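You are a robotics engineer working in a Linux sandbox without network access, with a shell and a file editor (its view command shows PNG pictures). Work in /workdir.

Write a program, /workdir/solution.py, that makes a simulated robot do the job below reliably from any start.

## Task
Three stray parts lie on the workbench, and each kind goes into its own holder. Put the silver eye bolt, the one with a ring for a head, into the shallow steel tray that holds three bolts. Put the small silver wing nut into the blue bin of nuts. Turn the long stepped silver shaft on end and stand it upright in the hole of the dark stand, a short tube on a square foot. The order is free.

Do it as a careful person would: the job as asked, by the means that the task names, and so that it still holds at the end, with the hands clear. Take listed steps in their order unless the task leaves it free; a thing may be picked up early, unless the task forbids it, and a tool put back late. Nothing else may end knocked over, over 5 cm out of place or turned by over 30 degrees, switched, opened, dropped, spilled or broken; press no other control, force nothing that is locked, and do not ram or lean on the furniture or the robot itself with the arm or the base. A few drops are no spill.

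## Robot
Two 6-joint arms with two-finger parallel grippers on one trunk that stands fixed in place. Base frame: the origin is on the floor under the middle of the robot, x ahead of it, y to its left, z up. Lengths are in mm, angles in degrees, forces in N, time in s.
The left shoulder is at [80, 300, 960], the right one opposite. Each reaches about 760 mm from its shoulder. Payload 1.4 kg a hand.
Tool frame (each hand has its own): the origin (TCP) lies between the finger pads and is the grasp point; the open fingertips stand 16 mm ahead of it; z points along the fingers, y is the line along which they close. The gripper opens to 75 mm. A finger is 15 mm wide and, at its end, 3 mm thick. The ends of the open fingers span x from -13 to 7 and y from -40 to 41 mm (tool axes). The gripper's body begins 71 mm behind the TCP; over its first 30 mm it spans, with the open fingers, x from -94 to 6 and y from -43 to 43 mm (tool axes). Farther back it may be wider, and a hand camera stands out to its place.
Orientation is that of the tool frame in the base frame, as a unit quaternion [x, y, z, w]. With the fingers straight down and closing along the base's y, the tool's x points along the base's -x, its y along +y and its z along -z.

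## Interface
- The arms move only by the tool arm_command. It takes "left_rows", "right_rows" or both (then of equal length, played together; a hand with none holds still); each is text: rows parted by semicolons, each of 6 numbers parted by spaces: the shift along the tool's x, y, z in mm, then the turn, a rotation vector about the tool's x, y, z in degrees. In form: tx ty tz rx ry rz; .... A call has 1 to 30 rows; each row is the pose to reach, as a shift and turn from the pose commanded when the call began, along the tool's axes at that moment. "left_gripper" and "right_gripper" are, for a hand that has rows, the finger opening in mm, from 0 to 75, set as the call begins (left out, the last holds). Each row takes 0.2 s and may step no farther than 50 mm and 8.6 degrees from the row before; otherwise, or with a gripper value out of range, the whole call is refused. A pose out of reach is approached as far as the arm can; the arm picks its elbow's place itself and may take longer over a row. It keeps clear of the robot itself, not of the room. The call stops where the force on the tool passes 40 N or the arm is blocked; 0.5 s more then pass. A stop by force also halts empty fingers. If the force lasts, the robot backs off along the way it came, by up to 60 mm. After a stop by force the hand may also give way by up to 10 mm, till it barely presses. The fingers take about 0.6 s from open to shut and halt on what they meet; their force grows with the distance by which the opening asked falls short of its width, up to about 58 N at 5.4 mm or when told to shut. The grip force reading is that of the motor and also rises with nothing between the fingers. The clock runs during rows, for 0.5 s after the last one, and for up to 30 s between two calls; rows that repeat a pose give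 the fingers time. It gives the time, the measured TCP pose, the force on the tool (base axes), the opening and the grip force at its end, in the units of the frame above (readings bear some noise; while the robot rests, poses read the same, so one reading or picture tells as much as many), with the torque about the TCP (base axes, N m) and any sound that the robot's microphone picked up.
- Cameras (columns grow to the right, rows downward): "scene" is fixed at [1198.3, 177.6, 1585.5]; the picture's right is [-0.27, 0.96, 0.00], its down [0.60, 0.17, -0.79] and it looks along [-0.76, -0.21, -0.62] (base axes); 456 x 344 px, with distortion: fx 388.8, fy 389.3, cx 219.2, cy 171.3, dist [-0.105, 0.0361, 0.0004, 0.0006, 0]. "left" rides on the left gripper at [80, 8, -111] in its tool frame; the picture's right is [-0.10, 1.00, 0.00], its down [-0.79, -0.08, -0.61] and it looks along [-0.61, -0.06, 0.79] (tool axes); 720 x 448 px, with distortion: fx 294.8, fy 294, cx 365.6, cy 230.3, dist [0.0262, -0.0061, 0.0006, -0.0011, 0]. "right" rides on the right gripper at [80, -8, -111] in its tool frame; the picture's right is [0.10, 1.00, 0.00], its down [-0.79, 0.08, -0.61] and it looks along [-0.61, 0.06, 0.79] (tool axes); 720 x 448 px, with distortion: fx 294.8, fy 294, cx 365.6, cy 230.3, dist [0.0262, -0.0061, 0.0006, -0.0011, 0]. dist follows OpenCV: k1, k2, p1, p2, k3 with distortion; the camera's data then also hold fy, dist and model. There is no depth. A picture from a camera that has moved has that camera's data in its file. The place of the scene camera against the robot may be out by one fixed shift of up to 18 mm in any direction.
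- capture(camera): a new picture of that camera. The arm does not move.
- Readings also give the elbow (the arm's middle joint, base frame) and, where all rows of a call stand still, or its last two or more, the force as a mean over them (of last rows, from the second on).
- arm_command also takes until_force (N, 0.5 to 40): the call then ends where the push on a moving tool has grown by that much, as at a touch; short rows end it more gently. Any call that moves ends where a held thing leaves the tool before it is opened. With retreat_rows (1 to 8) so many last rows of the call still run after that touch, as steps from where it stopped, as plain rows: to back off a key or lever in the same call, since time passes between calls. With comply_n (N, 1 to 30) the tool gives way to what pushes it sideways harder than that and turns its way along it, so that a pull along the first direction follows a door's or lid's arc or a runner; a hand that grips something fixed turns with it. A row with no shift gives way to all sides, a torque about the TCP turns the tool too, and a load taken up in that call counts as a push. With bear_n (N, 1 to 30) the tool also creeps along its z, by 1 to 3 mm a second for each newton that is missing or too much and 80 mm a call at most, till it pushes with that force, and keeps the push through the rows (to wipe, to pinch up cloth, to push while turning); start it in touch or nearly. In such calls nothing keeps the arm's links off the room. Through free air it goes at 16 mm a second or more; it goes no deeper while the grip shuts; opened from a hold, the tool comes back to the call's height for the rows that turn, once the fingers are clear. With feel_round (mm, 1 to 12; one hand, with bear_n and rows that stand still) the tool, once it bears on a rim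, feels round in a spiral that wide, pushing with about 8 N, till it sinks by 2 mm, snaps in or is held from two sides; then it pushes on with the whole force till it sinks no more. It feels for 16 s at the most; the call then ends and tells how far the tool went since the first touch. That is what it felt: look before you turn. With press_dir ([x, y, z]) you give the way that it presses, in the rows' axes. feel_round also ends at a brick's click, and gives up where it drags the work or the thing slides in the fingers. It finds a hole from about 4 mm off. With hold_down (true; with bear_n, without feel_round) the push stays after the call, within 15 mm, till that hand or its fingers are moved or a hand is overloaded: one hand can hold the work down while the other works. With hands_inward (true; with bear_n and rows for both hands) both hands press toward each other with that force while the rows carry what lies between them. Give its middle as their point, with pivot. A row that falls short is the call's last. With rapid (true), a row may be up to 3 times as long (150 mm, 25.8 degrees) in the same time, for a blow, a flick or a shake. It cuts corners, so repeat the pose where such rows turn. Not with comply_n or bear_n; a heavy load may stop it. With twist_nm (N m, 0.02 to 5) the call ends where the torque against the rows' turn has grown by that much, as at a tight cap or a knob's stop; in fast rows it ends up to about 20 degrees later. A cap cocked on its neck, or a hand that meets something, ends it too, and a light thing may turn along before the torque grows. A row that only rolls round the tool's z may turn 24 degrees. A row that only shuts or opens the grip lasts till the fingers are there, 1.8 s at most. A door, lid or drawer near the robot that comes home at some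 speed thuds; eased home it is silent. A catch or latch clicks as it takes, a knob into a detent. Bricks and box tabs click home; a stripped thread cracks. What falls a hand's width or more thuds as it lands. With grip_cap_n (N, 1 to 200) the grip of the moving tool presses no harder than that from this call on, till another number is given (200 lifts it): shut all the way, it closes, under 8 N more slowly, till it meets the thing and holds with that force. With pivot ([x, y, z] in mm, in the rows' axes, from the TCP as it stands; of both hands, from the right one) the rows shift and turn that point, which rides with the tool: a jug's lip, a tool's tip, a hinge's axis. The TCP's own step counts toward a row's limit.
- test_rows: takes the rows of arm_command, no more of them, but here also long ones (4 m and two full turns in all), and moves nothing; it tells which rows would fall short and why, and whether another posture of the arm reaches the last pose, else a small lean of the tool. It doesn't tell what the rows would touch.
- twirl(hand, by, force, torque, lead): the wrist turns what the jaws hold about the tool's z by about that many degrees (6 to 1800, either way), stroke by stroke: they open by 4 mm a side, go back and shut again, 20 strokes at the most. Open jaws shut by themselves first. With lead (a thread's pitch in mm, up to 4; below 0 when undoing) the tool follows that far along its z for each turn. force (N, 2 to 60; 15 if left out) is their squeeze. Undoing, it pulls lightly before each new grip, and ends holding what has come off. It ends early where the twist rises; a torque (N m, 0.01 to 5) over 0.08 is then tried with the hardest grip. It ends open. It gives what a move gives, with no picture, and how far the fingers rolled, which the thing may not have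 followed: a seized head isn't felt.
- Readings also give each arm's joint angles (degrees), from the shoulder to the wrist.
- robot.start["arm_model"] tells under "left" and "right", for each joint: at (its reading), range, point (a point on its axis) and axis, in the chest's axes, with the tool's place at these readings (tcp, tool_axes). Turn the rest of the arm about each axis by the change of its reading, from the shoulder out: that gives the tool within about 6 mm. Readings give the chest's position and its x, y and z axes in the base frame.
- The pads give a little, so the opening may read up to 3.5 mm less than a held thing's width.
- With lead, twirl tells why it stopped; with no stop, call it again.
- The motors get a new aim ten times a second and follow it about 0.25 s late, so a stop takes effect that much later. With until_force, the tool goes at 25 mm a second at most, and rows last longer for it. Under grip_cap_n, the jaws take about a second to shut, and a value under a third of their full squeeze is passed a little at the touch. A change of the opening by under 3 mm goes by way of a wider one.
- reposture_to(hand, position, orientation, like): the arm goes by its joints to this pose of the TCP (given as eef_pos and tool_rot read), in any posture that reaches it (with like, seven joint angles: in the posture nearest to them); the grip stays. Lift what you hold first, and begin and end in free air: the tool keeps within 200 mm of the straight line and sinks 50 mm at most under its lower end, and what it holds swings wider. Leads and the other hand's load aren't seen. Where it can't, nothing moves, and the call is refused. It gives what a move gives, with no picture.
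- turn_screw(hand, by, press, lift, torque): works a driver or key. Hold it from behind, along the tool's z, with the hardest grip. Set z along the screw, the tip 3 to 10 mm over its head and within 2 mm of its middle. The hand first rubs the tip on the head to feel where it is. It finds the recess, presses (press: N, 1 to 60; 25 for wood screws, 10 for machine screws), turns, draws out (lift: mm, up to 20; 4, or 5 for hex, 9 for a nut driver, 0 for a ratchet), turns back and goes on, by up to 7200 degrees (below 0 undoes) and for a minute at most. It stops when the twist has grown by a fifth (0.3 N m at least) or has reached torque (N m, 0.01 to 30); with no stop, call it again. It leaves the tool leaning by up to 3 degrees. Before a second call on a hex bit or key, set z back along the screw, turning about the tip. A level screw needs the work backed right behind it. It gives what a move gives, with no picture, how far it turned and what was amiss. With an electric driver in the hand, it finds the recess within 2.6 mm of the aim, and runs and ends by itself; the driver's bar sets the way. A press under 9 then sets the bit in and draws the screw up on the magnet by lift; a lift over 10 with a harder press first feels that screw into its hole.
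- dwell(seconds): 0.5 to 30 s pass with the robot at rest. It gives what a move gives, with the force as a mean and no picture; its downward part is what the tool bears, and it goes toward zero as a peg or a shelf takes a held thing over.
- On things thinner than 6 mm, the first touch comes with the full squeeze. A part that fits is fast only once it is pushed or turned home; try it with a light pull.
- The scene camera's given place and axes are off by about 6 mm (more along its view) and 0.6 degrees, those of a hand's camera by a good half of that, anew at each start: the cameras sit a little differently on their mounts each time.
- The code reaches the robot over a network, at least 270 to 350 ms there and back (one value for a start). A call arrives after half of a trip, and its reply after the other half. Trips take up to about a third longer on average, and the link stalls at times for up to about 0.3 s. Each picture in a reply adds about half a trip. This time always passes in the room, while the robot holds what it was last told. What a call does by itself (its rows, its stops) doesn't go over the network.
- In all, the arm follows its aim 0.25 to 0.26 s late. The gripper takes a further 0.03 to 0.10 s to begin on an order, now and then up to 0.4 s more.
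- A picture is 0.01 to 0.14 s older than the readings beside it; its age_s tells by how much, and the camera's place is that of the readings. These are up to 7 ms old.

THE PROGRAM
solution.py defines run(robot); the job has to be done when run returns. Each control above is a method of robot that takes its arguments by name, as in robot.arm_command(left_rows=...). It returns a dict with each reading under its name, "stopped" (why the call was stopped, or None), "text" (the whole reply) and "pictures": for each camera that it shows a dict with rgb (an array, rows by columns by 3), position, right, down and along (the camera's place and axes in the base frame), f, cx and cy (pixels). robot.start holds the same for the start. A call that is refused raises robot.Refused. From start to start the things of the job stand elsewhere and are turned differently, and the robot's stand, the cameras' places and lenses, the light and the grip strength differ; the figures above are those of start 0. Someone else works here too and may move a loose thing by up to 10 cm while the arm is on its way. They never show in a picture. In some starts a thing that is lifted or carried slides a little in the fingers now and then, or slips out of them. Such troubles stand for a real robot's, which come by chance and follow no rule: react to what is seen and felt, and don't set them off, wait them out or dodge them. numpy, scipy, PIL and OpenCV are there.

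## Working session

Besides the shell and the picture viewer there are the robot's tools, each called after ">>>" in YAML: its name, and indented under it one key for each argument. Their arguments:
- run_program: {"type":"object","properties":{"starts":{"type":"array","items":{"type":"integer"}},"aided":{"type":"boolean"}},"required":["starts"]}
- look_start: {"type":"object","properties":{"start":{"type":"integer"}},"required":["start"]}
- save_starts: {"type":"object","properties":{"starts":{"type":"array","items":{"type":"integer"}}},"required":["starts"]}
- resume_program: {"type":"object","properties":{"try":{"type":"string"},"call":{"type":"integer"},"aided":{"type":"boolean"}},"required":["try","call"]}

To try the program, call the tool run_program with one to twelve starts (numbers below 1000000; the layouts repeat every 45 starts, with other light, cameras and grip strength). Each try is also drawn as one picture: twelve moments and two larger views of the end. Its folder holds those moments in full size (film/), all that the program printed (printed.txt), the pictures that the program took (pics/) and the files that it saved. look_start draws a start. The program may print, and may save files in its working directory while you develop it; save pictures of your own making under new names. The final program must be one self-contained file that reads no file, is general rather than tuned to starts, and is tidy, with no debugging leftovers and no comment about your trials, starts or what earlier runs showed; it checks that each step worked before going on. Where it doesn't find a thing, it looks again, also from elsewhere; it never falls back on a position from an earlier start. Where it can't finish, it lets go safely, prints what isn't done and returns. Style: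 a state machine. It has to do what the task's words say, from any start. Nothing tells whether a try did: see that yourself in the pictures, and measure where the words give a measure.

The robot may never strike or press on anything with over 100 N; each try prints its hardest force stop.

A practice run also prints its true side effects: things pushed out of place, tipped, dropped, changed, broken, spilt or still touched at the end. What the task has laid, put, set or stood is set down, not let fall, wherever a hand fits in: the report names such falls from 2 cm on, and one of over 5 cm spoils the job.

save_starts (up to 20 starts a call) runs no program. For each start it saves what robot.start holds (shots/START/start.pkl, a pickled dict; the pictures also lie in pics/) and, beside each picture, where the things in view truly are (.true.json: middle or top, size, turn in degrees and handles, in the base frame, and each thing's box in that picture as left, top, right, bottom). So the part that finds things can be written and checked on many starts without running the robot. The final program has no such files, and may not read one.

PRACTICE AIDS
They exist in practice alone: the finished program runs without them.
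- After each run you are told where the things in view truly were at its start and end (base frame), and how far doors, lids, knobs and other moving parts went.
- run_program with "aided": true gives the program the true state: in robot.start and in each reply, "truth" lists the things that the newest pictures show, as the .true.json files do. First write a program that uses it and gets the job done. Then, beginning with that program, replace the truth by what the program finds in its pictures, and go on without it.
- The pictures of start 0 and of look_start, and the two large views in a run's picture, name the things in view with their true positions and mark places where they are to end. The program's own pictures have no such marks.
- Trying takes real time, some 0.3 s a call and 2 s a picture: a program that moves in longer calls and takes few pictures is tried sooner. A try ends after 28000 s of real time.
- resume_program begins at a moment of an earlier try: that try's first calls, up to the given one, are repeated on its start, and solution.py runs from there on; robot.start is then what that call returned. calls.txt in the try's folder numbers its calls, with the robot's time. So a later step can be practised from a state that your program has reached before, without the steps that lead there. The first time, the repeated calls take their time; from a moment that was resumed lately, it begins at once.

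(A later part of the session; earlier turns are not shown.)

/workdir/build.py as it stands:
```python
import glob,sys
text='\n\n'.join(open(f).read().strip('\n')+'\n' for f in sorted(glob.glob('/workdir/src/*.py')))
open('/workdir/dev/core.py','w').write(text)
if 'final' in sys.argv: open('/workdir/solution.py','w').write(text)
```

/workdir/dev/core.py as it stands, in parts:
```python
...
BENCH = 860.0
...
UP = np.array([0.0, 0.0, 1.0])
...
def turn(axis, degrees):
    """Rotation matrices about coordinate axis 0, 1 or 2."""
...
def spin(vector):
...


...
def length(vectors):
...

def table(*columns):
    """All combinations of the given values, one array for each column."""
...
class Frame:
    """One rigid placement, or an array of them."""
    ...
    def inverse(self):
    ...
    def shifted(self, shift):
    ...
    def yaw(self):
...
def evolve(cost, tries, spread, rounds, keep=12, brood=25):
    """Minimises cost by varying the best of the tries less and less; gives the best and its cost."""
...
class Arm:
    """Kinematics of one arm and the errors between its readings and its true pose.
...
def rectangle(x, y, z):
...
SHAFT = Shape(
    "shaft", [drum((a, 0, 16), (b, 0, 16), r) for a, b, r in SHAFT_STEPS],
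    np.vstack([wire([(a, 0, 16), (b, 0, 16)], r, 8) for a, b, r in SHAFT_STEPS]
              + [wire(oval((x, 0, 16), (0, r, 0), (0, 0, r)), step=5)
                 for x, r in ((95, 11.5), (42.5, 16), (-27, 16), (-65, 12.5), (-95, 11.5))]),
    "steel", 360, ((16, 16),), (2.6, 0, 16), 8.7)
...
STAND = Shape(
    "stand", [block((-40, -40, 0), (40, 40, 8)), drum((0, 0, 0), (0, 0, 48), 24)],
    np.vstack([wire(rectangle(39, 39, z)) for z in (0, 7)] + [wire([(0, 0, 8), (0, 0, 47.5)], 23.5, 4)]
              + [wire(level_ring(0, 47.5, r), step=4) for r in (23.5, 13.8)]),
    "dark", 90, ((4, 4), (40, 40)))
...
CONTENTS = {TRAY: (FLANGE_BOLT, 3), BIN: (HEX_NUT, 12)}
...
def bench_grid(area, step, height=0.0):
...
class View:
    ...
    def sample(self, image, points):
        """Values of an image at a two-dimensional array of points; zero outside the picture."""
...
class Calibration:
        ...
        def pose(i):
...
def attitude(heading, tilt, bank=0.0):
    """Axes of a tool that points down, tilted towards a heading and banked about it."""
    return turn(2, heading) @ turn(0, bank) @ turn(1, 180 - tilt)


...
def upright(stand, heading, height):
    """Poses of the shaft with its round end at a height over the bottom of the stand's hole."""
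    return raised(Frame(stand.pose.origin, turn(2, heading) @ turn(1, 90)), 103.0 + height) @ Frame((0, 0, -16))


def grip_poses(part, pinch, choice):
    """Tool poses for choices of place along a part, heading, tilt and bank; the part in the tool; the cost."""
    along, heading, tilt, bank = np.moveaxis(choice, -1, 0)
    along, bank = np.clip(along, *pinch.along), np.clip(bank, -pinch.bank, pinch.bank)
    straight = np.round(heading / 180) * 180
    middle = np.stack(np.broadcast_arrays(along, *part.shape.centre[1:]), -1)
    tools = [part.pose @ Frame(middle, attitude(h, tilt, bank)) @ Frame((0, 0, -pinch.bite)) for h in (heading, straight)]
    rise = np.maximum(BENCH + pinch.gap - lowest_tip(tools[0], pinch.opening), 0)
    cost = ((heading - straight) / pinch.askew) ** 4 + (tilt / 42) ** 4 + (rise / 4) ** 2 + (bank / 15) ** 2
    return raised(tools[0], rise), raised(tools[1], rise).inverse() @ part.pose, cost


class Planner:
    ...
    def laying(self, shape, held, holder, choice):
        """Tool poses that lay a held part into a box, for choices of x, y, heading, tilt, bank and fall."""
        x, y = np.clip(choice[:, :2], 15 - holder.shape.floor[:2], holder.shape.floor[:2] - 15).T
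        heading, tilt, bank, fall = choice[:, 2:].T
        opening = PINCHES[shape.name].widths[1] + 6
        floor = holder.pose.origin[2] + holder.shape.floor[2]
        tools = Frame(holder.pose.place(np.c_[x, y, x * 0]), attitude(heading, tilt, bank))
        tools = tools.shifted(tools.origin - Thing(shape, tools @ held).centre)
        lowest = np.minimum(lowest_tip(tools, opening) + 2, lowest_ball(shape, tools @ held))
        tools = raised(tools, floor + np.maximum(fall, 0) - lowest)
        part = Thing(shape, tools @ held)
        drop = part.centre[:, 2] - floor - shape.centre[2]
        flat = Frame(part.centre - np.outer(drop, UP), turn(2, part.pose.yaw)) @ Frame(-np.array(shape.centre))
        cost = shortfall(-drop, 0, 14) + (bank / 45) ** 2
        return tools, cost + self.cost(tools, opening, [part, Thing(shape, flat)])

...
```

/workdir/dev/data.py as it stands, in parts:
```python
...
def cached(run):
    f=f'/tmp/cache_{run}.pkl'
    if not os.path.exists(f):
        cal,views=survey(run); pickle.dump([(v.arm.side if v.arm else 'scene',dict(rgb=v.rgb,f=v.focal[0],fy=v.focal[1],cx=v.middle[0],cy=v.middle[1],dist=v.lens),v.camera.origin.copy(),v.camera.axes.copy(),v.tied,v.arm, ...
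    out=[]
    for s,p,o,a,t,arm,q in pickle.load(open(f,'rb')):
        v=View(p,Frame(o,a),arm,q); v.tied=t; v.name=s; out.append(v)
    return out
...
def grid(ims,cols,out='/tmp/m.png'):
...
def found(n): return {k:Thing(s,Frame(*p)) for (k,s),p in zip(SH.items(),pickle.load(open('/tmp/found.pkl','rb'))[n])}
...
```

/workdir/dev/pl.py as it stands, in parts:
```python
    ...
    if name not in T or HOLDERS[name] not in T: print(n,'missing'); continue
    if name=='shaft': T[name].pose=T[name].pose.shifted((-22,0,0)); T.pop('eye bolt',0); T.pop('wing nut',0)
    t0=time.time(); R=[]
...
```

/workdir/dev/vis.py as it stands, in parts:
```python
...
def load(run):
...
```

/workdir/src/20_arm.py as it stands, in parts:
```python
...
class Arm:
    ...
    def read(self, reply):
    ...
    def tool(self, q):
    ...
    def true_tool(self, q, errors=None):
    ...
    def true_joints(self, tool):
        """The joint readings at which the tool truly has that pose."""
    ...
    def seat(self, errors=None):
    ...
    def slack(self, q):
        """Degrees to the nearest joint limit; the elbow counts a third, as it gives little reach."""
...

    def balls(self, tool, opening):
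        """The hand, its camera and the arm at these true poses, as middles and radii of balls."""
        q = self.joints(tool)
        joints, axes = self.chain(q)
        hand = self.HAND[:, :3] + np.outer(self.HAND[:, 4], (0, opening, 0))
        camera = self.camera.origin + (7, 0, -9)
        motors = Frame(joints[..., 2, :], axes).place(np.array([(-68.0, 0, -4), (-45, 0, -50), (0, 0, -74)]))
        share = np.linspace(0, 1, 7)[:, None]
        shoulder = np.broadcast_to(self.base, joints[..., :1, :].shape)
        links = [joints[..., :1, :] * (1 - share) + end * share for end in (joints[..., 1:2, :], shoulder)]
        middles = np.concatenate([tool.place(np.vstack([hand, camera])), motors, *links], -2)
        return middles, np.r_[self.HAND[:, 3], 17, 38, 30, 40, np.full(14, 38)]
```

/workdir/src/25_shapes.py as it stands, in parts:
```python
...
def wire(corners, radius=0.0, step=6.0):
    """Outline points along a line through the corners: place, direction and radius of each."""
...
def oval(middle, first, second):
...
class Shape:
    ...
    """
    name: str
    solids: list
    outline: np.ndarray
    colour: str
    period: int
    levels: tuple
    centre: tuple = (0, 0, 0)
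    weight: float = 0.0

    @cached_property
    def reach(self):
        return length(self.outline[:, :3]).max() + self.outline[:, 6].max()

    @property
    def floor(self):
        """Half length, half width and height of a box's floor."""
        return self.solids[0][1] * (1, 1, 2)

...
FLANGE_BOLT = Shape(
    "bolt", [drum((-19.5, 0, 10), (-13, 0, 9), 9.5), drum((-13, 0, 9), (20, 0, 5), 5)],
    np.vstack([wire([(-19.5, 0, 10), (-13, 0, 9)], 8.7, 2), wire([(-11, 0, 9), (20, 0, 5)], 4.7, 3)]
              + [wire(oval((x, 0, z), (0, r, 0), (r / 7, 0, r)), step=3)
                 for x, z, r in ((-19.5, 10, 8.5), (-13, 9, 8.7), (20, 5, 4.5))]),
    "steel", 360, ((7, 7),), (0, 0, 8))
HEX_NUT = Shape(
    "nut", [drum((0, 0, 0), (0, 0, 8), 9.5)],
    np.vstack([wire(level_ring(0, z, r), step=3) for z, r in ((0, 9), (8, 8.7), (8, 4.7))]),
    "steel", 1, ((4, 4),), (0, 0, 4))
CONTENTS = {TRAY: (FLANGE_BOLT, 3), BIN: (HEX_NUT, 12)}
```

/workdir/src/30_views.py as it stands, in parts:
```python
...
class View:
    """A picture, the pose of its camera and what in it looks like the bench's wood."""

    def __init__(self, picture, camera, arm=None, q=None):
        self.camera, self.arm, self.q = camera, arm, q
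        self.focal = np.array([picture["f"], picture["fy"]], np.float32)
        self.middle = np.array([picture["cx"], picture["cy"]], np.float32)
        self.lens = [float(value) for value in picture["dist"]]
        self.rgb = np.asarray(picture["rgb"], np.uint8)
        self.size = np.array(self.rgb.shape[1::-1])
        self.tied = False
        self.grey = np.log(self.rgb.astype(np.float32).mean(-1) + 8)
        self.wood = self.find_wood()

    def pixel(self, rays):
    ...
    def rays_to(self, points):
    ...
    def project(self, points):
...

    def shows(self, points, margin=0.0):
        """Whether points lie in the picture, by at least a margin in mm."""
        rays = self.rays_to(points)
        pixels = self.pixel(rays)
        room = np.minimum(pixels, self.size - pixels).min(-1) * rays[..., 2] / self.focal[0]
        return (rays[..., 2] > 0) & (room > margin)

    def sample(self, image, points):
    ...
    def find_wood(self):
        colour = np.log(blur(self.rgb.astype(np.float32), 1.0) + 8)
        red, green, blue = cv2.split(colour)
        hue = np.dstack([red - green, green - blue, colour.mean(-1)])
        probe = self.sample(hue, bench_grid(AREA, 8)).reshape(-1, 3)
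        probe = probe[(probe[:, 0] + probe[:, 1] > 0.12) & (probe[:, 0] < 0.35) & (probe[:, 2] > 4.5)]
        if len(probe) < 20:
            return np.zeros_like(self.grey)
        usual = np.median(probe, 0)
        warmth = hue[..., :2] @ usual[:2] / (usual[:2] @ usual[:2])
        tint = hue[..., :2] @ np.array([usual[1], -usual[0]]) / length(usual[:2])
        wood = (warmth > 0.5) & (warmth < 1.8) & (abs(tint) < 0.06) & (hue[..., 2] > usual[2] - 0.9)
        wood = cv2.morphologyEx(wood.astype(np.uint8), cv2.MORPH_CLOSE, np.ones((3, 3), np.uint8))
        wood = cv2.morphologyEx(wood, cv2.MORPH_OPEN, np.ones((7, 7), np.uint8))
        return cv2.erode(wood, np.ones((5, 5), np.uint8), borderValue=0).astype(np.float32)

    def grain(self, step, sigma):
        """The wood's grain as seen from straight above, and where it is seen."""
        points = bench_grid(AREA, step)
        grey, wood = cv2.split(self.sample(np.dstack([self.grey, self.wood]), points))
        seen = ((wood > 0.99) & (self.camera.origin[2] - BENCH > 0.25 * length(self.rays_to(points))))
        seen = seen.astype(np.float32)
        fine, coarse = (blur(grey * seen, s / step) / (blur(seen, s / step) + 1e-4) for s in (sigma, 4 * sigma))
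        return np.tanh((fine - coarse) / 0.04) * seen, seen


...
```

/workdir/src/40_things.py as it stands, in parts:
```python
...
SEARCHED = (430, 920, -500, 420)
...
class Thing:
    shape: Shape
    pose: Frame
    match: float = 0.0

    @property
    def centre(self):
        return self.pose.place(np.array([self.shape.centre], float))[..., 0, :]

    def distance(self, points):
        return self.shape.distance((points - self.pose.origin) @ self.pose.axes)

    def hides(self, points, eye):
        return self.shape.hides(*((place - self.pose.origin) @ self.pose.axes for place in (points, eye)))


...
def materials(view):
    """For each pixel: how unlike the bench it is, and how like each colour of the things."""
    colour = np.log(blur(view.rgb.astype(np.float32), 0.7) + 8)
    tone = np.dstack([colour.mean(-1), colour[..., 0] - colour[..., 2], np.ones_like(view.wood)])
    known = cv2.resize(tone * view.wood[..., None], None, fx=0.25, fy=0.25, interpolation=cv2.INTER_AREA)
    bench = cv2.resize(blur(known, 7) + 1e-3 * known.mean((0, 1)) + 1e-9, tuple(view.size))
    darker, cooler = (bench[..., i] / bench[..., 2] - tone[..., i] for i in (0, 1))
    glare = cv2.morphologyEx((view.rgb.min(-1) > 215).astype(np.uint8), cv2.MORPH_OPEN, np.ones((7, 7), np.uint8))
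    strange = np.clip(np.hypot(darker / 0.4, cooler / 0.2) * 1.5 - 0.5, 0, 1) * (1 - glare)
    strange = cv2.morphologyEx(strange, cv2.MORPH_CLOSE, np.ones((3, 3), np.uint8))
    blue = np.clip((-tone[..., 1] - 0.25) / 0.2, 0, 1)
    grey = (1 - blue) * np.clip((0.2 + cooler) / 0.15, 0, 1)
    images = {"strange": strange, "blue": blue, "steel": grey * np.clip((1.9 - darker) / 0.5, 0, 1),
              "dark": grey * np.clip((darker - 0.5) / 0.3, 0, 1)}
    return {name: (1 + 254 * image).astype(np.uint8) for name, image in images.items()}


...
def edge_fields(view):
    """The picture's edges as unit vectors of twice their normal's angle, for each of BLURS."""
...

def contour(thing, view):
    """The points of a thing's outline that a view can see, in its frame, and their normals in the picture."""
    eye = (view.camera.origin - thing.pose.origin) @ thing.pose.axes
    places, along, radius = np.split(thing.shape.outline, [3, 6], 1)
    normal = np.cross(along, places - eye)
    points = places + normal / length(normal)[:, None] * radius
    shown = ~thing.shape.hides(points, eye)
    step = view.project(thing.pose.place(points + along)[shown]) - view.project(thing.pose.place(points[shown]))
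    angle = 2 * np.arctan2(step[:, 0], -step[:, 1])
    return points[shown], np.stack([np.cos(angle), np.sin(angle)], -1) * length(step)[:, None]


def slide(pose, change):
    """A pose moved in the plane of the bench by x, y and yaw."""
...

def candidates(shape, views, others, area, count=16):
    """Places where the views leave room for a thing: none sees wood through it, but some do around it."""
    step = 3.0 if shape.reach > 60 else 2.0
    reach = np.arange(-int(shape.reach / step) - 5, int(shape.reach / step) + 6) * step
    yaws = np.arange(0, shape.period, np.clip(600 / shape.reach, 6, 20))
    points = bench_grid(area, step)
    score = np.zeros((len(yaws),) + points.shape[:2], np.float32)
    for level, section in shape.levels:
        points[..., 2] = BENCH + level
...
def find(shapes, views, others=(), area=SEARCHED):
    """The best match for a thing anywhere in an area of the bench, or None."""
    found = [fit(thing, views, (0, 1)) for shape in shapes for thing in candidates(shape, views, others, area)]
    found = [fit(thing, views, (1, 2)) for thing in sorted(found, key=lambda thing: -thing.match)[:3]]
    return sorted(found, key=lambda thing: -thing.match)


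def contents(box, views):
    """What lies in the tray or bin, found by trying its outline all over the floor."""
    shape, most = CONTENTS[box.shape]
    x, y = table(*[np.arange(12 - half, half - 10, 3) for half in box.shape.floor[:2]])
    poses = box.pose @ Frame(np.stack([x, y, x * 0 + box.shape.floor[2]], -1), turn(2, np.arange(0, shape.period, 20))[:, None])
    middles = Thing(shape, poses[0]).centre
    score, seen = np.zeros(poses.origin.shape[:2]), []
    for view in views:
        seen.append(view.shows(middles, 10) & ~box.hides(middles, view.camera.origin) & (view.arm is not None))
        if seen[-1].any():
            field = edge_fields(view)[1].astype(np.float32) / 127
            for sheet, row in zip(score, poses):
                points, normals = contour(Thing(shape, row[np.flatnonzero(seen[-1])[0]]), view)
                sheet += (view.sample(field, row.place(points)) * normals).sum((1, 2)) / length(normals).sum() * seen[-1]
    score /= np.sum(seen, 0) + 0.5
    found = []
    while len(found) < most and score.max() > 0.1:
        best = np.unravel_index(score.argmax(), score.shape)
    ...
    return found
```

```bash
cd /workdir
cat > src/50_plan.py <<'E'
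# ---------------------------------------------------------------- planning

@dataclass(eq=False)
class Pinch:
    """How a lying part may be gripped across its length, and which grips suit its job best."""
    opening: float
    widths: tuple
    along: tuple
    bite: float
    askew: float
    bank: float = 0.0
    gap: float = 0.0
    ideal: tuple = ((8, 0, 28, 0), (8, 180, 28, 0))

    @property
    def ranges(self):
        return [self.along, (-90, 270), (-35, 50), (-self.bank, self.bank)]

    @property
    def loose(self):
        return self.widths[1] + 6


PINCHES = {"eye bolt": Pinch(40, (4, 10), (5, 16), 12, 30), "wing nut": Pinch(44, (7, 16), (0, 0), 9, 32),
           "shaft": Pinch(48, (27, 42), (-18, 5), 5, 2, 18, 2, ((-15, 180, 0, -8), (-15, 180, 3, -14)))}
SHAFT_END = Pinch(44, (21, 28), (58, 80), 6, 3, 22, 2)
HOLDERS = {"eye bolt": "tray", "wing nut": "bin", "shaft": "stand"}
HOLE_BOTTOM, HOLE_DEPTH = 8.0, 40.0
SOUND = 8.0


def attitude(heading, tilt, bank=0.0):
    """Axes of a tool that points down, tilted towards a heading and banked about it."""
    return turn(2, heading) @ turn(0, bank) @ turn(1, 180 - tilt)


def lowest_tip(tools, opening):
    tips = np.array([(x, side * (opening / 2 + 2), 16) for x in (-8, 5.5) for side in (1, -1)])
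    return tools.place(tips)[..., 2].min(-1)


def raised(frames, heights):
    return frames.shifted(np.multiply.outer(heights, UP))


def shortfall(value, wanted, unit):
    return (np.maximum(wanted - value, 0) / unit) ** 2


def upright(stand, heading, height):
    """Poses of the shaft with its round end at a height over the bottom of the stand's hole."""
    hole = Frame(stand.pose.origin, turn(2, heading) @ turn(1, 90))
    return raised(hole, HOLE_BOTTOM + height) @ Frame((-95, 0, -16))


def grip_poses(part, pinch, choice):
    """Tool poses for choices of place along a part, heading, tilt and bank; the part in the tool; the cost."""
    along, heading, tilt, bank = np.moveaxis(choice, -1, 0)
    along, bank = np.clip(along, *pinch.along), np.clip(bank, -pinch.bank, pinch.bank)
    straight = np.round(heading / 180) * 180
    middle = np.stack(np.broadcast_arrays(along, *part.shape.centre[1:]), -1)
    tools = [part.pose @ Frame(middle, attitude(h, tilt, bank)) @ Frame((0, 0, -pinch.bite)) for h in (heading, straight)]
    rise = np.maximum(BENCH + pinch.gap - lowest_tip(tools[0], pinch.opening), 0)
    cost = ((heading - straight) / pinch.askew) ** 4 + (tilt / 42) ** 4 + (rise / 4) ** 2 + (bank / 15) ** 2
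    return raised(tools[0], rise), Thing(part.shape, raised(tools[1], rise).inverse() @ part.pose), cost


class Planner:
    """Rates and chooses the poses and paths of one arm among the things and the other arm."""

    def __init__(self, arm, things, other_arm):
        self.arm, self.other_arm = arm, other_arm
        self.obstacles = [Thing(replace(thing.shape, solids=thing.shape.solids[1:]), thing.pose)
                          if thing.shape in CONTENTS else thing for thing in things]
        self.random = np.random.default_rng(0)

    def gaps(self, middles, radii):
        """Distances of balls from the nearest thing, as far as they are small."""
        low = middles[..., 2] - radii < BENCH + 240
        points = middles[low]
        nearest = np.full(len(points), 80.0)
        for thing in self.obstacles:
            near = np.flatnonzero(abs(points[:, 0] - thing.pose.origin[0]) < thing.shape.reach + 45)
            near = near[abs(points[near, 1] - thing.pose.origin[1]) < thing.shape.reach + 45]
            nearest[near] = np.minimum(nearest[near], thing.distance(points[near]))
        gaps = np.full(low.shape, 80.0)
        gaps[low] = nearest
        return gaps - radii

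    def strain(self, tools):
        return shortfall(self.arm.slack(self.arm.true_joints(tools)), 7, 2.2)

    def cost(self, tools, opening, loads=()):
        """Cost of working poses for nearness to things and to the ends of the joints' ranges."""
        cost = self.strain(tools)
        fair = cost < 12
        middles, radii = self.arm.balls(tools[fair], opening)
        gaps = [np.minimum(self.gaps(middles, radii), middles[..., 2] - BENCH - radii + 14 * (radii < 5))]
        gaps = np.concatenate(gaps + [self.gaps(*Thing(load.shape, load.pose[fair]).balls) for load in loads], -1)
        crowding = shortfall(gaps, 11, 4) + 3 * np.maximum(3 - gaps, 0)
        cost[fair] += np.minimum((crowding ** 3).sum(-1) ** (1 / 3), 100)
        return cost + 100 * ~fair

    def clearance(self, tools, opening, held):
        """Least distance of the arm and its load from the things, the bench and the other arm."""
        middles, radii = self.arm.balls(tools, opening, held)
        gaps = np.minimum(self.gaps(middles, radii), middles[..., 2] - BENCH - radii).min(-1)
        stout, (others, sizes) = (radii > 10) | (radii < 2), self.other_arm
        for other, size in zip(others[(sizes > 10) | (sizes < 2)], sizes[(sizes > 10) | (sizes < 2)]):
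            gaps = np.minimum(gaps, (length(middles[..., stout, :] - other) - radii[stout]).min(-1) - size - 15)
        return gaps

    def scatter(self, ranges, count):
        low, high = np.array(ranges, float).T
        return self.random.uniform(low, high, (count, len(low))), (high - low) / 9

    def taking(self, part, pinch, choice):
        tools, held, cost = grip_poses(part, pinch, choice)
        return tools, held, cost + self.cost(tools, pinch.opening)

    def laying(self, held, box, choice):
        """Tool poses that lay a held part into a box, for choices of x, y, heading, tilt, bank and fall."""
        shape, opening = held.shape, PINCHES[held.shape.name].loose
        x, y = np.clip(choice[:, :2], 15 - box.shape.floor[:2], box.shape.floor[:2] - 15).T
        heading, tilt, bank, fall = choice[:, 2:].T
        floor = box.pose.origin[2] + box.shape.floor[2]
        tools = Frame(box.pose.place(np.c_[x, y, x * 0]), attitude(heading, tilt, bank))
        tools = tools.shifted(tools.origin - held.at(tools).centre)
        middles, radii = held.at(tools).balls
        lowest = np.minimum(lowest_tip(tools, opening) + 2, (middles[..., 2] - radii).min(-1))
        tools = raised(tools, floor + np.maximum(fall, 0) - lowest)
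        part = held.at(tools)
        drop = part.centre[:, 2] - floor - shape.centre[2]
        flat = Frame(part.centre - np.outer(drop, UP), turn(2, part.pose.yaw)) @ Frame(-np.array(shape.centre))
        cost = shortfall(-drop, 0, 14) + (bank / 45) ** 2
        return tools, cost + self.cost(tools, opening, [part, Thing(shape, flat)])

    def placing(self, held, holder, choice):
        """Tool poses that put a held part into its holder, and their cost."""
        if holder.shape is not STAND:
            return self.laying(held, holder, choice)
        tools = upright(holder, choice[:, 0], 0.0) @ held.pose.inverse()
        return tools, self.cost(tools, PINCHES["shaft"].opening) + self.strain(raised(tools, HOLE_DEPTH + 15))

    def place_choices(self, holder):
        if holder.shape is STAND:
            return self.scatter([(0, 360)], 500)
        x, y = holder.shape.floor[:2] - 15
        return self.scatter([(-x, x), (-y, y), (-130, 130), (-25, 60), (-40, 40), (-20, 40)], 15000)

    def place(self, held, holder, near=None):
        """The best choice for putting a held part into its holder, anywhere or near a given one, and its cost."""
        tries, spread = self.place_choices(holder)
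        if near is not None:
            tries, spread = near + self.random.standard_normal((300, len(near))) * spread / 6, spread / 4
        return evolve(lambda choice: self.placing(held, holder, choice)[1], tries, spread, 9, 20, 20)

    def grips(self, part, pinch):
        """A hundred promising choices of grip, the best first, their spread and their least cost."""
        tries, spread = self.scatter(pinch.ranges, 4000)
        tries[:, 1] = np.round(tries[:, 1] / 180) * 180 + self.random.normal(0, pinch.askew, len(tries))
        spread[1] = pinch.askew / 2
        costs = self.taking(part, pinch, tries)[2]
        return tries[np.argsort(costs)[:100]], spread, costs.min()

    def job(self, part, holder):
        """The best choices of grip and of place for bringing a part to its holder, and their cost."""
        pinch = PINCHES[part.shape.name]

        def whole(choice):
            held, cost = self.taking(part, pinch, choice[:, :4])[1:]
            return cost + self.placing(held, holder, choice[:, 4:])[1]

        grips, grip_spread, least = self.grips(part, pinch)
        if least > 5 * SOUND:
            return None, np.inf
        places, spread = self.place_choices(holder)
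        which = np.arange(len(places)) % len(grips)
        held, costs = self.taking(part, pinch, grips)[1:]
        costs = costs[which] + self.placing(Thing(part.shape, held.pose[which]), holder, places)[1]
        tries = np.c_[grips[which], places][np.argsort(costs)[:40]]
        return evolve(whole, tries, np.r_[grip_spread, spread], 11, 30, 20)

    def shift(self, part, pinch, taker, bench):
        """The best choices of grip and of x, y and yaw for moving a part to where the taker grips it well."""
        dragged, final = part.shape is SHAFT, PINCHES[part.shape.name]

        def whole(choice):
            held, cost = self.taking(part, pinch, choice[:, :4])[1:]
            there = Thing(part.shape, slide(part.pose, choice[:, 4:]))
            cost += self.cost(there.pose @ held.pose.inverse(), pinch.opening, [there])
            cost += np.min([taker.taking(there, final, np.tile(ideal, (len(choice), 1)))[2] for ideal in final.ideal], 0)
            middles, radii = there.balls
            cost += shortfall((bench.margin(middles) - radii).min(-1), 15, 8)
            for share in (0.25, 0.5, 0.75) if dragged else ():
                passing = Thing(part.shape, slide(part.pose, choice[:, 4:] * share))
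                cost += shortfall(self.gaps(*passing.balls).min(-1), 0, 1)
            return cost + length(choice[:, 4:]) / (8 if dragged else 150)

        grips, grip_spread, least = self.grips(part, pinch)
        if least > 5 * SOUND:
            return None, np.inf
        moves, spread = self.scatter([(-90, 90), (-90, 90), (-60, 60)] if dragged else [(-150, 150), (-220, 220), (-90, 90)], 2000)
        moves *= self.random.uniform(0.2, 1, (len(moves), 1))
        return evolve(whole, np.c_[np.resize(grips, (len(moves), 4)), moves], np.r_[grip_spread, spread], 9, 15, 20)

    def way_out(self, tool, opening, held, height):
        """Tool poses from a working pose up by a height, along the roomiest of several ways."""
        back, lean = table((0, 0.4, 0.8), (0, 0.06, 0.12, 0.2))
        steps = np.linspace(0, height, 9)[:, None, None]
        outward = (tool.origin - self.arm.base) * (1, 1, 0)
        way = UP + np.outer(back, tool.axes[:, 2] * (1, 1, 0)) / min(tool.axes[2, 2], -0.5)
        swing = steps * np.outer(lean, np.cross(outward / length(outward), UP))
        tools = Frame(tool.origin + steps * way, spin(swing.reshape(-1, 3)).reshape(9, -1, 3, 3) @ tool.axes)
        cost = self.cost(tools, opening, [] if held is None else [held.at(tools)]).mean(0) + lean + 0.2 * abs(back - 0.4)
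        return tools[:, cost.argmin()]

    def route(self, start, end, opening, held):
        """Corners of a path between two joint vectors, lifted at the shoulder as far as is needed."""
        lifts = np.stack(table(*[(0, 4, 9, 15, 22, 30)] * 2), -1)
        corners = np.tile([start, start, end, end], (len(lifts), 1, 1))
        corners[:, 1:3, 1] -= lifts
        q = np.concatenate([np.linspace(corners[:, i], corners[:, i + 1], count)[1:] for i, count in enumerate((4, 20, 4))])
        gaps = self.clearance(self.arm.true_tool(q), opening, held)[:-1]
        cost = shortfall(gaps, 35, 8).mean(0) + shortfall(gaps.min(0), 15, 3) + lifts.sum(-1) / 20
        return corners[cost.argmin(), 1:]

    def viewpoint(self, points, distance, slope, earlier, opening, held):
        """A tool pose whose camera sees the points from about that far and steep, unlike earlier views; its cost."""
        middle = points.mean(0)

        def cameras(choice):
            bearing, steep, far, roll, up, side = choice.T
            sight = turn(2, bearing) @ turn(1, 90 + steep)
            aside = turn(2, roll) @ turn(0, -np.clip(up, 12, 26)) @ turn(1, np.clip(side, -25, 25))
            return Frame(middle - sight[..., 2] * far[:, None], sight @ aside)

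        def cost(choice):
            camera = cameras(choice)
            tools = camera @ self.arm.seat().inverse()
            cost = self.strain(tools) + ((choice[:, 1] - slope) / 25) ** 2 + ((choice[:, 2] - distance) / 80) ** 2
            sight = (camera.origin - middle) / abs(choice[:, 2:3])
            for view in earlier:
                cost += 5 * np.exp(4 * (sight @ (view.camera.origin - middle) / length(view.camera.origin - middle) - 1))
            fair = np.argsort(cost)[:400]
            eyes = camera.origin[fair, None]
            hidden = np.any([thing.hides(points + 0 * eyes, eyes) for thing in self.obstacles], 0).mean(-1)
            others, sizes = self.other_arm
            beside = length(np.cross(others - middle, sight[fair, None])) - sizes
            hidden += np.any((beside < 10) & (sight[fair] @ (others - middle).T > 45), -1)
            cost[fair] += 15 * hidden + shortfall(self.clearance(tools[fair], opening, held), 35, 6) - 1000
            return cost + 1000

        tries, spread = self.scatter([(-130, 130), (10, 88), (distance - 50, distance + 150), (-180, 180), (12, 26), (-25, 25)], 8000)
        choice, least = evolve(cost, tries, spread / 2, 4, 8, 20)
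        return cameras(choice[None])[0] @ self.arm.seat().inverse(), least
E
python - <<'E'
import re
s=open('src/20_arm.py').read()
s=s.replace('''def balls(self, tool, opening):
        """The hand, its camera and the arm at these true poses, as middles and radii of balls."""''','''def balls(self, tool, opening, held=None):
        """The hand, its camera, the arm and what it holds at these true poses, as middles and radii of balls."""''')
s=s.replace('''        middles = np.concatenate([tool.place(np.vstack([hand, camera])), motors, *links], -2)
        return middles, np.r_[self.HAND[:, 3], 17, 38, 30, 40, np.full(14, 38)]''','''        load, load_radii = (np.zeros((0, 3)), []) if held is None else held.balls
        middles = np.concatenate([tool.place(np.vstack([hand, camera, load])), motors, *links], -2)
        return middles, np.r_[self.HAND[:, 3], 17, load_radii, 38, 30, 40, np.full(14, 38)]''')
open('src/20_arm.py','w').write(s)
s=open('src/40_things.py').read()
s=s.replace('''    match: float = 0.0

''','''    match: float = 0.0
    views: tuple = ()

''').replace('''    def distance(self, points):
        return self.shape.distance''','''    @property
    def balls(self):
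        return self.pose.place(self.shape.balls[:, :3]), self.shape.balls[:, 3]

    def at(self, frame):
        """The thing, whose pose is given in a frame, in the base frame."""
        return Thing(self.shape, frame @ self.pose)

    def distance(self, points):
        return self.shape.distance''')
s+='''

class Bench:
    """How far each place is from the bench's edge and from things of no known shape."""

    STEP = 4

    def __init__(self, views, things):
        points = bench_grid(SEARCHED, self.STEP)
        strange = np.array([view.sample(materials(view)["strange"], points) for view in views])
        free = ((strange > 0) & (strange < 128)).sum(0) >= np.maximum(0.4 * (strange > 0).sum(0), 1)
        for thing in things:
            free |= thing.distance(points + (0, 0, thing.shape.levels[0][1])) < 14
        free = cv2.copyMakeBorder(cv2.medianBlur(free.astype(np.uint8), 3), 1, 1, 1, 1, cv2.BORDER_CONSTANT, value=0)
        inner, outer = (cv2.distanceTransform(mask, cv2.DIST_L2, 5) for mask in (free, 1 - free))
        self.room = (inner - outer) * self.STEP

    def margin(self, points):
        cells = ((points[..., 1::-1] - SEARCHED[2::-2]) / self.STEP + 1).astype(np.float32)
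        return cv2.remap(self.room, cells, None, cv2.INTER_LINEAR, borderMode=cv2.BORDER_REPLICATE)
'''
open('src/40_things.py','w').write(s)
E
python build.py; cat > /tmp/a.py <<'E'
from data import *
ims=[]
for n in range(8):
    V=cached(f'008_start{n}')[1:10]; T={t.shape.name:t for t in found(n).values()}; B=Bench(V,T.values()); A={'left':V[0].arm,'right':V[4].arm}
    ims.append(cv2.applyColorMap(cv2.resize(np.clip(B.room*4+60,0,255).astype(np.uint8),None,fx=1.5,fy=1.5),cv2.COLORMAP_JET))
    far=(np.zeros((1,3)),np.array([20.])); O=[T[k] for k in('tray','bin','stand')]
    P=Planner(A['left'],O,far); t=time.time(); j=P.job(T['shaft'],T['stand'])[1]
    c,k=P.shift(T['shaft'],SHAFT_END,P,B); there=Thing(SHAFT,slide(T['shaft'].pose,c[4:])); t1=time.time(); c2,k2=P.job(there,T['stand'])
    print(n,'direct %.0f'%j,c,'%.1f'%k,'then',c2,'%.1f'%k2,'margin %.0f'%B.margin(there.balls[0][None]).min(),'t %.1f'%(t1-t))
    t=time.time(); v,k=P.viewpoint(T['tray'].pose.place(np.array(rectangle(55,30,8))),200,70,[],75,None); print('   view',v.origin,'%.1f'%k,'t %.1f'%(time.time()-t))
grid(ims,4)
E
dev/py /tmp/a.py
```

```text
0 direct 1 [ 74.6   1.1  15.4   1.  -25.7  -1.    0.8] 3.8 then [-19.9 180.3   1.7  -7.6 180. ] 0.4 margin 12 t 2.4
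   view [647.4 290.  966.9] 0.0 t 0.1
1 direct 3 [ 78.6  -0.2  21.5  -2.1 -20.8   2.    9.7] 4.6 then [-18.8 180.4  -8.1  -6.5 162.7] 0.5 margin 7 t 2.3
   view [637.9 248.6 966.8] 0.0 t 0.1
2 direct 3 [ 58.6   0.8  15.5   0.3 -23.5  -2.5   2.8] 3.4 then [-20.3 180.3  -1.7  -7.2 176.2] 0.3 margin 14 t 2.4
   view [631.  183.6 952. ] 0.0 t 0.1
3 direct 2 [ 79.5   0.6  35.   13.6 -22.1  22.9  10.1] 9.0 then [-18.3 180.5  -4.7  -7.6 162.3] 0.8 margin 4 t 2.1
   view [706.9 179.5 957.4] 0.0 t 0.1
4 direct 2 [ 74.8 179.5  -7.6  -8.5 -25.2   0.5   2.8] 3.9 then [-18.6 180.3  -1.5  -7.3 176.4] 0.4 margin 14 t 2.4
   view [677.3 170.5 949.3] 0.0 t 0.1
5 direct 3 [ 59.3   0.4  10.6   1.  -23.1  -2.7   3.1] 3.5 then [-20.4 180.3  -1.   -7.7 186.5] 0.4 margin 13 t 2.5
   view [637.8 178.1 964.6] 0.0 t 0.1
6 direct 1 [ 74.6  -0.7   9.2   0.5 -24.6  -0.4   3.3] 3.9 then [-19.7 180.3  -0.8  -7.8 167.3] 0.4 margin 11 t 2.4
   view [637.8 290.8 966.1] 0.0 t 0.1
7 direct 4 [ 72.6   0.5  10.5   0.  -22.8  -0.3   3.6] 3.3 then [-20.  180.3  -2.7  -7.1 157.8] 0.4 margin 14 t 2.2
   view [632.2 244.7 948.9] 0.0 t 0.1
```

View /tmp/m.png

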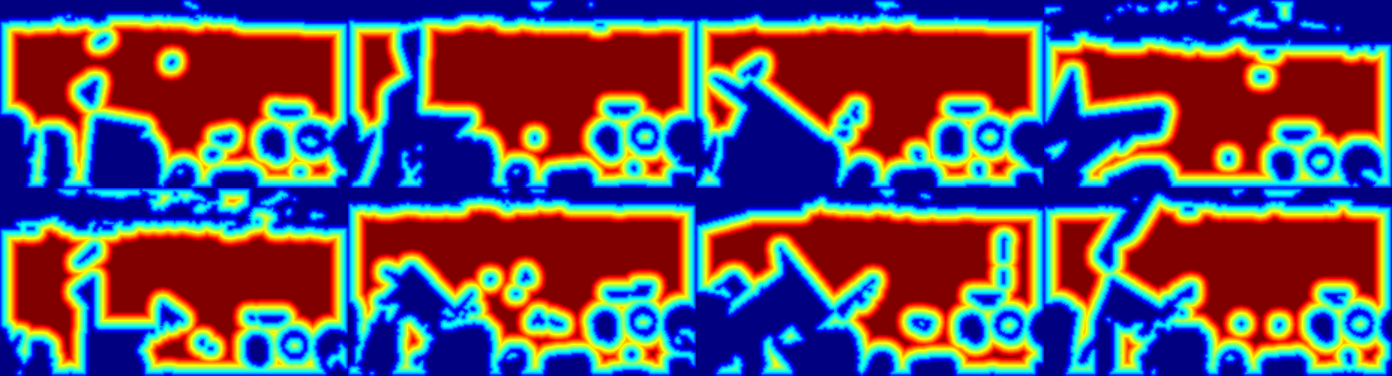

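```bash
cd /workdir && python - <<'E'
s=open('src/50_plan.py').read()
s=s.replace('''        """Cost of working poses for nearness to things and to the ends of the joints' ranges."""''','''        """Cost of working poses, with loads given as balls, for nearness to things and to the joints' limits."""''')
s=s.replace("[self.gaps(*Thing(load.shape, load.pose[fair]).balls) for load in loads]","[self.gaps(places[fair], sizes) for places, sizes in loads]")
s=s.replace('''        return tools, held, cost + self.cost(tools, pinch.opening)''','''        tips = Arm.HAND[Arm.HAND[:, 3] < 3]
        widths = np.linspace(pinch.widths[0], pinch.opening, 3, endpoint=False)
        closing = [(tools.place(tips[:, :3] + np.outer(tips[:, 4], (0, width, 0))), tips[:, 3] - 6) for width in widths]
        return tools, held, cost + self.cost(tools, pinch.opening, closing)''')
s=s.replace("[part, Thing(shape, flat)])","[part.balls, Thing(shape, flat).balls])").replace("pinch.opening, [there])","pinch.opening, [there.balls])").replace("[held.at(tools)]).mean(0)","[held.at(tools).balls]).mean(0)")
s=s.replace('''        crowding = shortfall(gaps, 11, 4) + 3 * np.maximum(3 - gaps, 0)''','''        crowding = shortfall(gaps, 11, 4) + 3 * np.maximum(3 - gaps, 0)''')
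s=s.replace("tips[:, 3] - 6) for width","tips[:, 3]) for width")
open('src/50_plan.py','w').write(s)

s=open('src/30_views.py').read()
s=s.replace('''    """A picture, the pose of its camera and what in it looks like the bench's wood."""

    def __init__(self, picture, camera, arm=None, q=None):''','''    """A picture, the pose of its camera, what in it the robot covers and what looks like the bench's wood."""

    def __init__(self, picture, camera, arm=None, q=None, robot_balls=()):''')
s=s.replace('''        self.grey = np.log(self.rgb.astype(np.float32).mean(-1) + 8)
        self.wood = self.find_wood()
''','''        self.depth = self.robot_depth(robot_balls)
        self.wood = self.find_wood()
''')
s=s.replace('''    def shows(self, points, margin=0.0):
        """Whether points lie in the picture, by at least a margin in mm."""
        rays = self.rays_to(points)
        pixels = self.pixel(rays)
        room = np.minimum(pixels, self.size - pixels).min(-1) * rays[..., 2] / self.focal[0]
        return (rays[..., 2] > 0) & (room > margin)
''','''    def robot_depth(self, robot_balls):
        """How far the robot is at each pixel, in steps of 5 mm; 255 where it is not in the picture."""
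        depth = np.full(self.rgb.shape[:2], 255, np.uint8)
        balls = [(ray, radius) for middles, radii in robot_balls for ray, radius in zip(self.rays_to(middles), radii)]
        for ray, radius in sorted(balls, key=lambda ball: -ball[0][2]):
            if ray[2] > max(radius + 10, 0.5 * length(ray)):
                middle = tuple(int(value) for value in self.pixel(ray))
                cv2.circle(depth, middle, int(radius * self.focal[0] / ray[2]) + 2, min(int(ray[2] / 5), 254), -1)
        return cv2.morphologyEx(depth, cv2.MORPH_OPEN, np.ones((9, 9), np.uint8))

    def shows(self, points):
        """Whether points lie in the picture and not behind the robot."""
        rays = self.rays_to(points)
        pixels = self.pixel(rays).astype(int)
        inside = np.clip(pixels, 2, self.size - 3)
        depth = self.depth[inside[..., 1], inside[..., 0]]
        return (rays[..., 2] > 0) & (pixels == inside).all(-1) & ((depth == 255) | (rays[..., 2] / 5 < depth))
''')
s=s.replace("return np.zeros_like(self.grey)","return np.zeros_like(self.depth)").replace("borderValue=0).astype(np.float32)","borderValue=0)")
s=s.replace("grey, wood = cv2.split(self.sample(np.dstack([self.grey, self.wood]), points))","*colours, wood = cv2.split(self.sample(np.dstack([self.rgb, self.wood]).astype(np.float32), points))\n        grey = np.log(sum(colours) / 3 + 8)")
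open('src/30_views.py','w').write(s)

s=open('src/40_things.py').read()
s=s.replace("np.ones_like(view.wood)])","np.ones(view.wood.shape, np.float32)])")
s=s.replace("return {name: (1 + 254 * image).astype(np.uint8) for","return {name: (1 + 254 * image).astype(np.uint8) * (view.depth == 255) for")
a=s.index('def contour('); b=s.index('def candidates(')
s=s[:a]+'''def contour(thing, view, others=()):
    """The points of a thing's outline that a view sees, in the thing's frame; their normals; the share seen."""
    eye = (view.camera.origin - thing.pose.origin) @ thing.pose.axes
    places, along, radius = np.split(thing.shape.outline, [3, 6], 1)
    normal = np.cross(along, places - eye)
    points = places + normal / length(normal)[:, None] * radius
    facing = ~thing.shape.hides(points, eye)
    points, along = points[facing], along[facing]
    placed = thing.pose.place(points)
    shown = view.shows(placed)
    for other in others:
        shown &= ~other.hides(placed, view.camera.origin)
    step = view.project(thing.pose.place(points + along)[shown]) - view.project(placed[shown])
    angle = 2 * np.arctan2(step[:, 0], -step[:, 1])
    return points[shown], np.stack([np.cos(angle), np.sin(angle)], -1) * length(step)[:, None], shown.mean()


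def slide(pose, change):
    """A pose moved in the plane of the bench by x, y and yaw."""
    return Frame(pose.origin + change * (1, 1, 0), turn(2, change[..., 2]) @ pose.axes)


def fit(thing, views, others=(), stages=(0, 1, 2), move=slide, spread=None):
    """Moves a thing till its outline lies on the edges in the views; match tells how well it does in the best two."""
    views = tuple(view for view in views if contour(thing, view, others)[2] > 0.3)
    spread = np.array([6, 6, 480 / max(thing.shape.reach, 30)] if spread is None else spread)
    count = len(spread)
    for stage in stages:
        probes = move(thing.pose, np.vstack([np.zeros(count), np.eye(count)]))
        terms = []
        for view in views:
            points, normals = contour(thing, view, others)[:2]
            pixels = view.project(probes.place(points)).astype(np.float32).reshape(count + 1, -1)
            if len(points) > 5:
                field = edge_fields(view)[stage].astype(np.float32)
                terms.append((field, pixels[0], pixels[1:] - pixels[0], normals.ravel().astype(np.float32) / 127))
        if not terms:
            return Thing(thing.shape, thing.pose)
        sizes = np.array([length(term[3].reshape(-1, 2)).sum() * 127 for term in terms])

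        def responses(changes):
            return np.array([
                cv2.remap(field, (start + changes.astype(np.float32) @ slope).reshape(len(changes), -1, 2), None,
                          cv2.INTER_LINEAR).reshape(len(changes), -1) @ normals for field, start, slope, normals in terms])

        def cost(changes):
            return 0.002 * ((changes / spread) ** 2).sum(-1) - responses(changes).sum(0) / sizes.sum()

        tries = np.stack(table(*[np.linspace(-1, 1, 5 if count == 3 else 3)] * count), -1) * spread / 2.5 ** stage
        change = evolve(cost, tries, spread / 2.5 ** stage / 2, count, 4, 15)[0]
        match = np.sort(responses(change[None])[:, 0] / sizes)[-2:].mean()
        thing = Thing(thing.shape, move(thing.pose, change), float(match), views)
    return thing


'''+s[b:]
s=s.replace('''    found = [fit(thing, views, (0, 1)) for shape in shapes for thing in candidates(shape, views, others, area)]
    found = [fit(thing, views, (1, 2)) for thing in sorted(found, key=lambda thing: -thing.match)[:3]]
    return sorted(found, key=lambda thing: -thing.match)''','''    found = [fit(thing, views, (), (0, 1)) for shape in shapes for thing in candidates(shape, views, others, area)]
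    found = [fit(thing, views, others, (1, 2)) for thing in sorted(found, key=lambda thing: -thing.match)[:4]]
    return max(found, key=lambda thing: thing.match, default=None)''')
a=s.index('def contents('); b=s.index('class Bench')
s=s[:a]+'''def scan(shape, box, views, count):
    """The best matches for a shape on the floor of the tray or bin, found by trying it all over."""
    x, y = table(*[np.arange(11 - half, half - 9, 3) for half in box.shape.floor[:2]])
    yaws = np.arange(0, shape.period, np.clip(450 / shape.reach, 10, 20))
    poses = box.pose @ Frame(np.c_[x, y, x * 0 + box.shape.floor[2]], turn(2, yaws)[:, None])
    middles = Thing(shape, poses[0]).centre
    views = [view for view in views if view.arm is not None]
    score, weight = np.zeros(poses.origin.shape[:2]), 0.3
    for view in views:
        seen = view.shows(middles) & ~box.hides(middles, view.camera.origin)
        if seen.any():
            field = edge_fields(view)[1].astype(np.float32) / 127
            seen = seen * 250 / length(view.camera.origin - box.pose.origin)
            weight += seen
            typical = np.flatnonzero(seen)[length(middles[seen > 0] - middles[seen > 0].mean(0)).argmin()]
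            for sheet, row in zip(score, poses):
                points, normals = contour(Thing(shape, row[typical]), view)[:2]
                if len(points) > 5:
                    sheet += (view.sample(field, row.place(points)) * normals).sum((1, 2)) / length(normals).sum() * seen
    places, radii = Thing(shape, box.pose.inverse() @ poses).balls
    score *= (abs(places[..., :2]) + radii[:, None] < box.shape.floor[:2]).all((-1, -2)) / weight
    found = []
    while len(found) < count and score.max() > 0.05:
        best = np.unravel_index(score.argmax(), score.shape)
        found.append(fit(Thing(shape, poses[best]), views, [box], (1, 2)))
        score[:, Thing(shape, poses[best]).distance(middles) < 9] = 0
    return sorted(found, key=lambda thing: -thing.match)


def contents(box, views):
    shape, most = CONTENTS[box.shape]
    return [thing for thing in scan(shape, box, views, most + 3)[:most] if thing.match > shape.least_match]


'''+s[b:]
s=s.replace('''        free = ((strange > 0)''','''        for image, view in zip(strange, views):
            for thing in things:
                image[thing.hides(points, view.camera.origin)] = 0
        free = ((strange > 0)''').replace("cv2.copyMakeBorder(cv2.medianBlur(free.astype(np.uint8), 3), 1,","cv2.morphologyEx(free.astype(np.uint8), cv2.MORPH_CLOSE, np.ones((4, 4), np.uint8))\n        free = cv2.copyMakeBorder(free, 1,").replace("np.ones((4, 4), np.uint8))\n        free","np.ones((5, 5), np.uint8))\n        free")
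open('src/40_things.py','w').write(s)

s=open('src/25_shapes.py').read()
s=s.replace("    weight: float = 0.0\n","    weight: float = 0.0\n    least_match: float = 0.2\n")
s=s.replace('''    np.vstack([wire([(-19.5, 0, 10), (-13, 0, 9)], 8.7, 2), wire([(-11, 0, 9), (20, 0, 5)], 4.7, 3)]
              + [wire(oval((x, 0, z), (0, r, 0), (r / 7, 0, r)), step=3)
                 for x, z, r in ((-19.5, 10, 8.5), (-13, 9, 8.7), (20, 5, 4.5))]),
    "steel", 360, ((7, 7),), (0, 0, 8))''','''    np.vstack([wire([(-19.5, 0, 10), (-13, 0, 9)], 8.7, 2), wire([(-11, 0, 9), (20, 0, 5)], 4.7, 6),
               wire([(-4, 0, 11.5), (20, 0, 8.5)], step=3)]
              + [wire(oval((x, 0, z), (0, r, 0), (r / 7, 0, r)), step=3)
                 for x, z, r in ((-19.5, 10, 8.5), (-13, 9, 8.7), (20, 5, 4.5))]),
    "steel", 360, ((7, 7),), (0, 0, 8), least_match=0.1)''').replace("(HEX_NUT, 12)","(HEX_NUT, 10)")
open('src/25_shapes.py','w').write(s)
d=open('dev/data.py').read().replace("v=View(p,Frame(o,a),arm,q);","v=View(p,Frame(o,a),arm,q,[arm.balls(Frame(o,a)@arm.seat().inverse(),75)] if arm else []);")
open('dev/data.py','w').write(d)
E
python build.py; cat > /tmp/a.py <<'E'
from data import *
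for n in range(8):
    V=cached(f'008_start{n}')[1:10]; T=found(n); t0=time.time()
    C=scan(FLANGE_BOLT,T['tray'],V,6); H=scan(HEX_NUT,T['bin'],V,13)
    print(n,[np.r_[c.centre[:2]-T['tray'].pose.origin[:2],c.pose.yaw,100*c.match].round().astype(int).tolist() for c in C[:4]],[round(100*c.match) for c in H],round(time.time()-t0,1))
grid([np.where((v.depth<255)[...,None],v.rgb//2+np.uint8([0,90,0]),v.rgb)[::2,::2,::-1] for v in V[:4]],4)
E
dev/py /tmp/a.py
```

```text
0 [[4, 26, -5, 29], [-6, -1, -4, 27], [-16, -27, 0, 27], [58, -29, 82, 18]] [47, 45, 43, 43, 43, 42, 38, 32, 31, 26, 14, 14, 10] 3.5
1 [[-8, 0, 2, 32], [-17, -27, 2, 29], [2, 26, -3, 27], [57, -28, 82, 22]] [47, 47, 47, 46, 46, 46, 45, 44, 42, 38, 24, 10, 5] 3.7
2 [[-7, 1, 2, 30], [-18, -27, 1, 29], [2, 26, -4, 28], [59, -28, 82, 19]] [43, 43, 43, 42, 41, 40, 39, 36, 26, 19, 15, 13, 9] 3.5
3 [[6, 28, 4, 31], [-14, -26, 3, 30], [-5, 1, 2, 30], [57, -27, 87, 23]] [47, 44, 44, 42, 32, 31, 28, 26, 22, 22, 21, 17, 6] 3.4
4 [[-6, 1, 2, 30], [5, 25, -5, 29], [-15, -26, 3, 29], [59, -27, 82, 20]] [45, 43, 43, 42, 42, 42, 42, 41, 40, 25, 17, 15, 14] 3.4
5 [[-8, 1, 1, 31], [-18, -27, 1, 30], [2, 26, -4, 28], [56, -30, 76, 19]] [50, 46, 45, 45, 45, 45, 42, 42, 41, 34, 12, 10, 7] 3.4
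6 [[-16, -27, 2, 31], [4, 26, -4, 30], [-6, -1, -4, 27], [61, -28, 81, 20]] [48, 48, 46, 46, 45, 45, 43, 38, 37, 35, 16, 14, 8] 3.6
7 [[-7, 1, 2, 29], [-18, -28, -4, 27], [2, 26, -4, 26], [59, -27, 81, 20]] [47, 47, 46, 45, 45, 45, 45, 41, 39, 33, 28, 12, 11] 3.1
```

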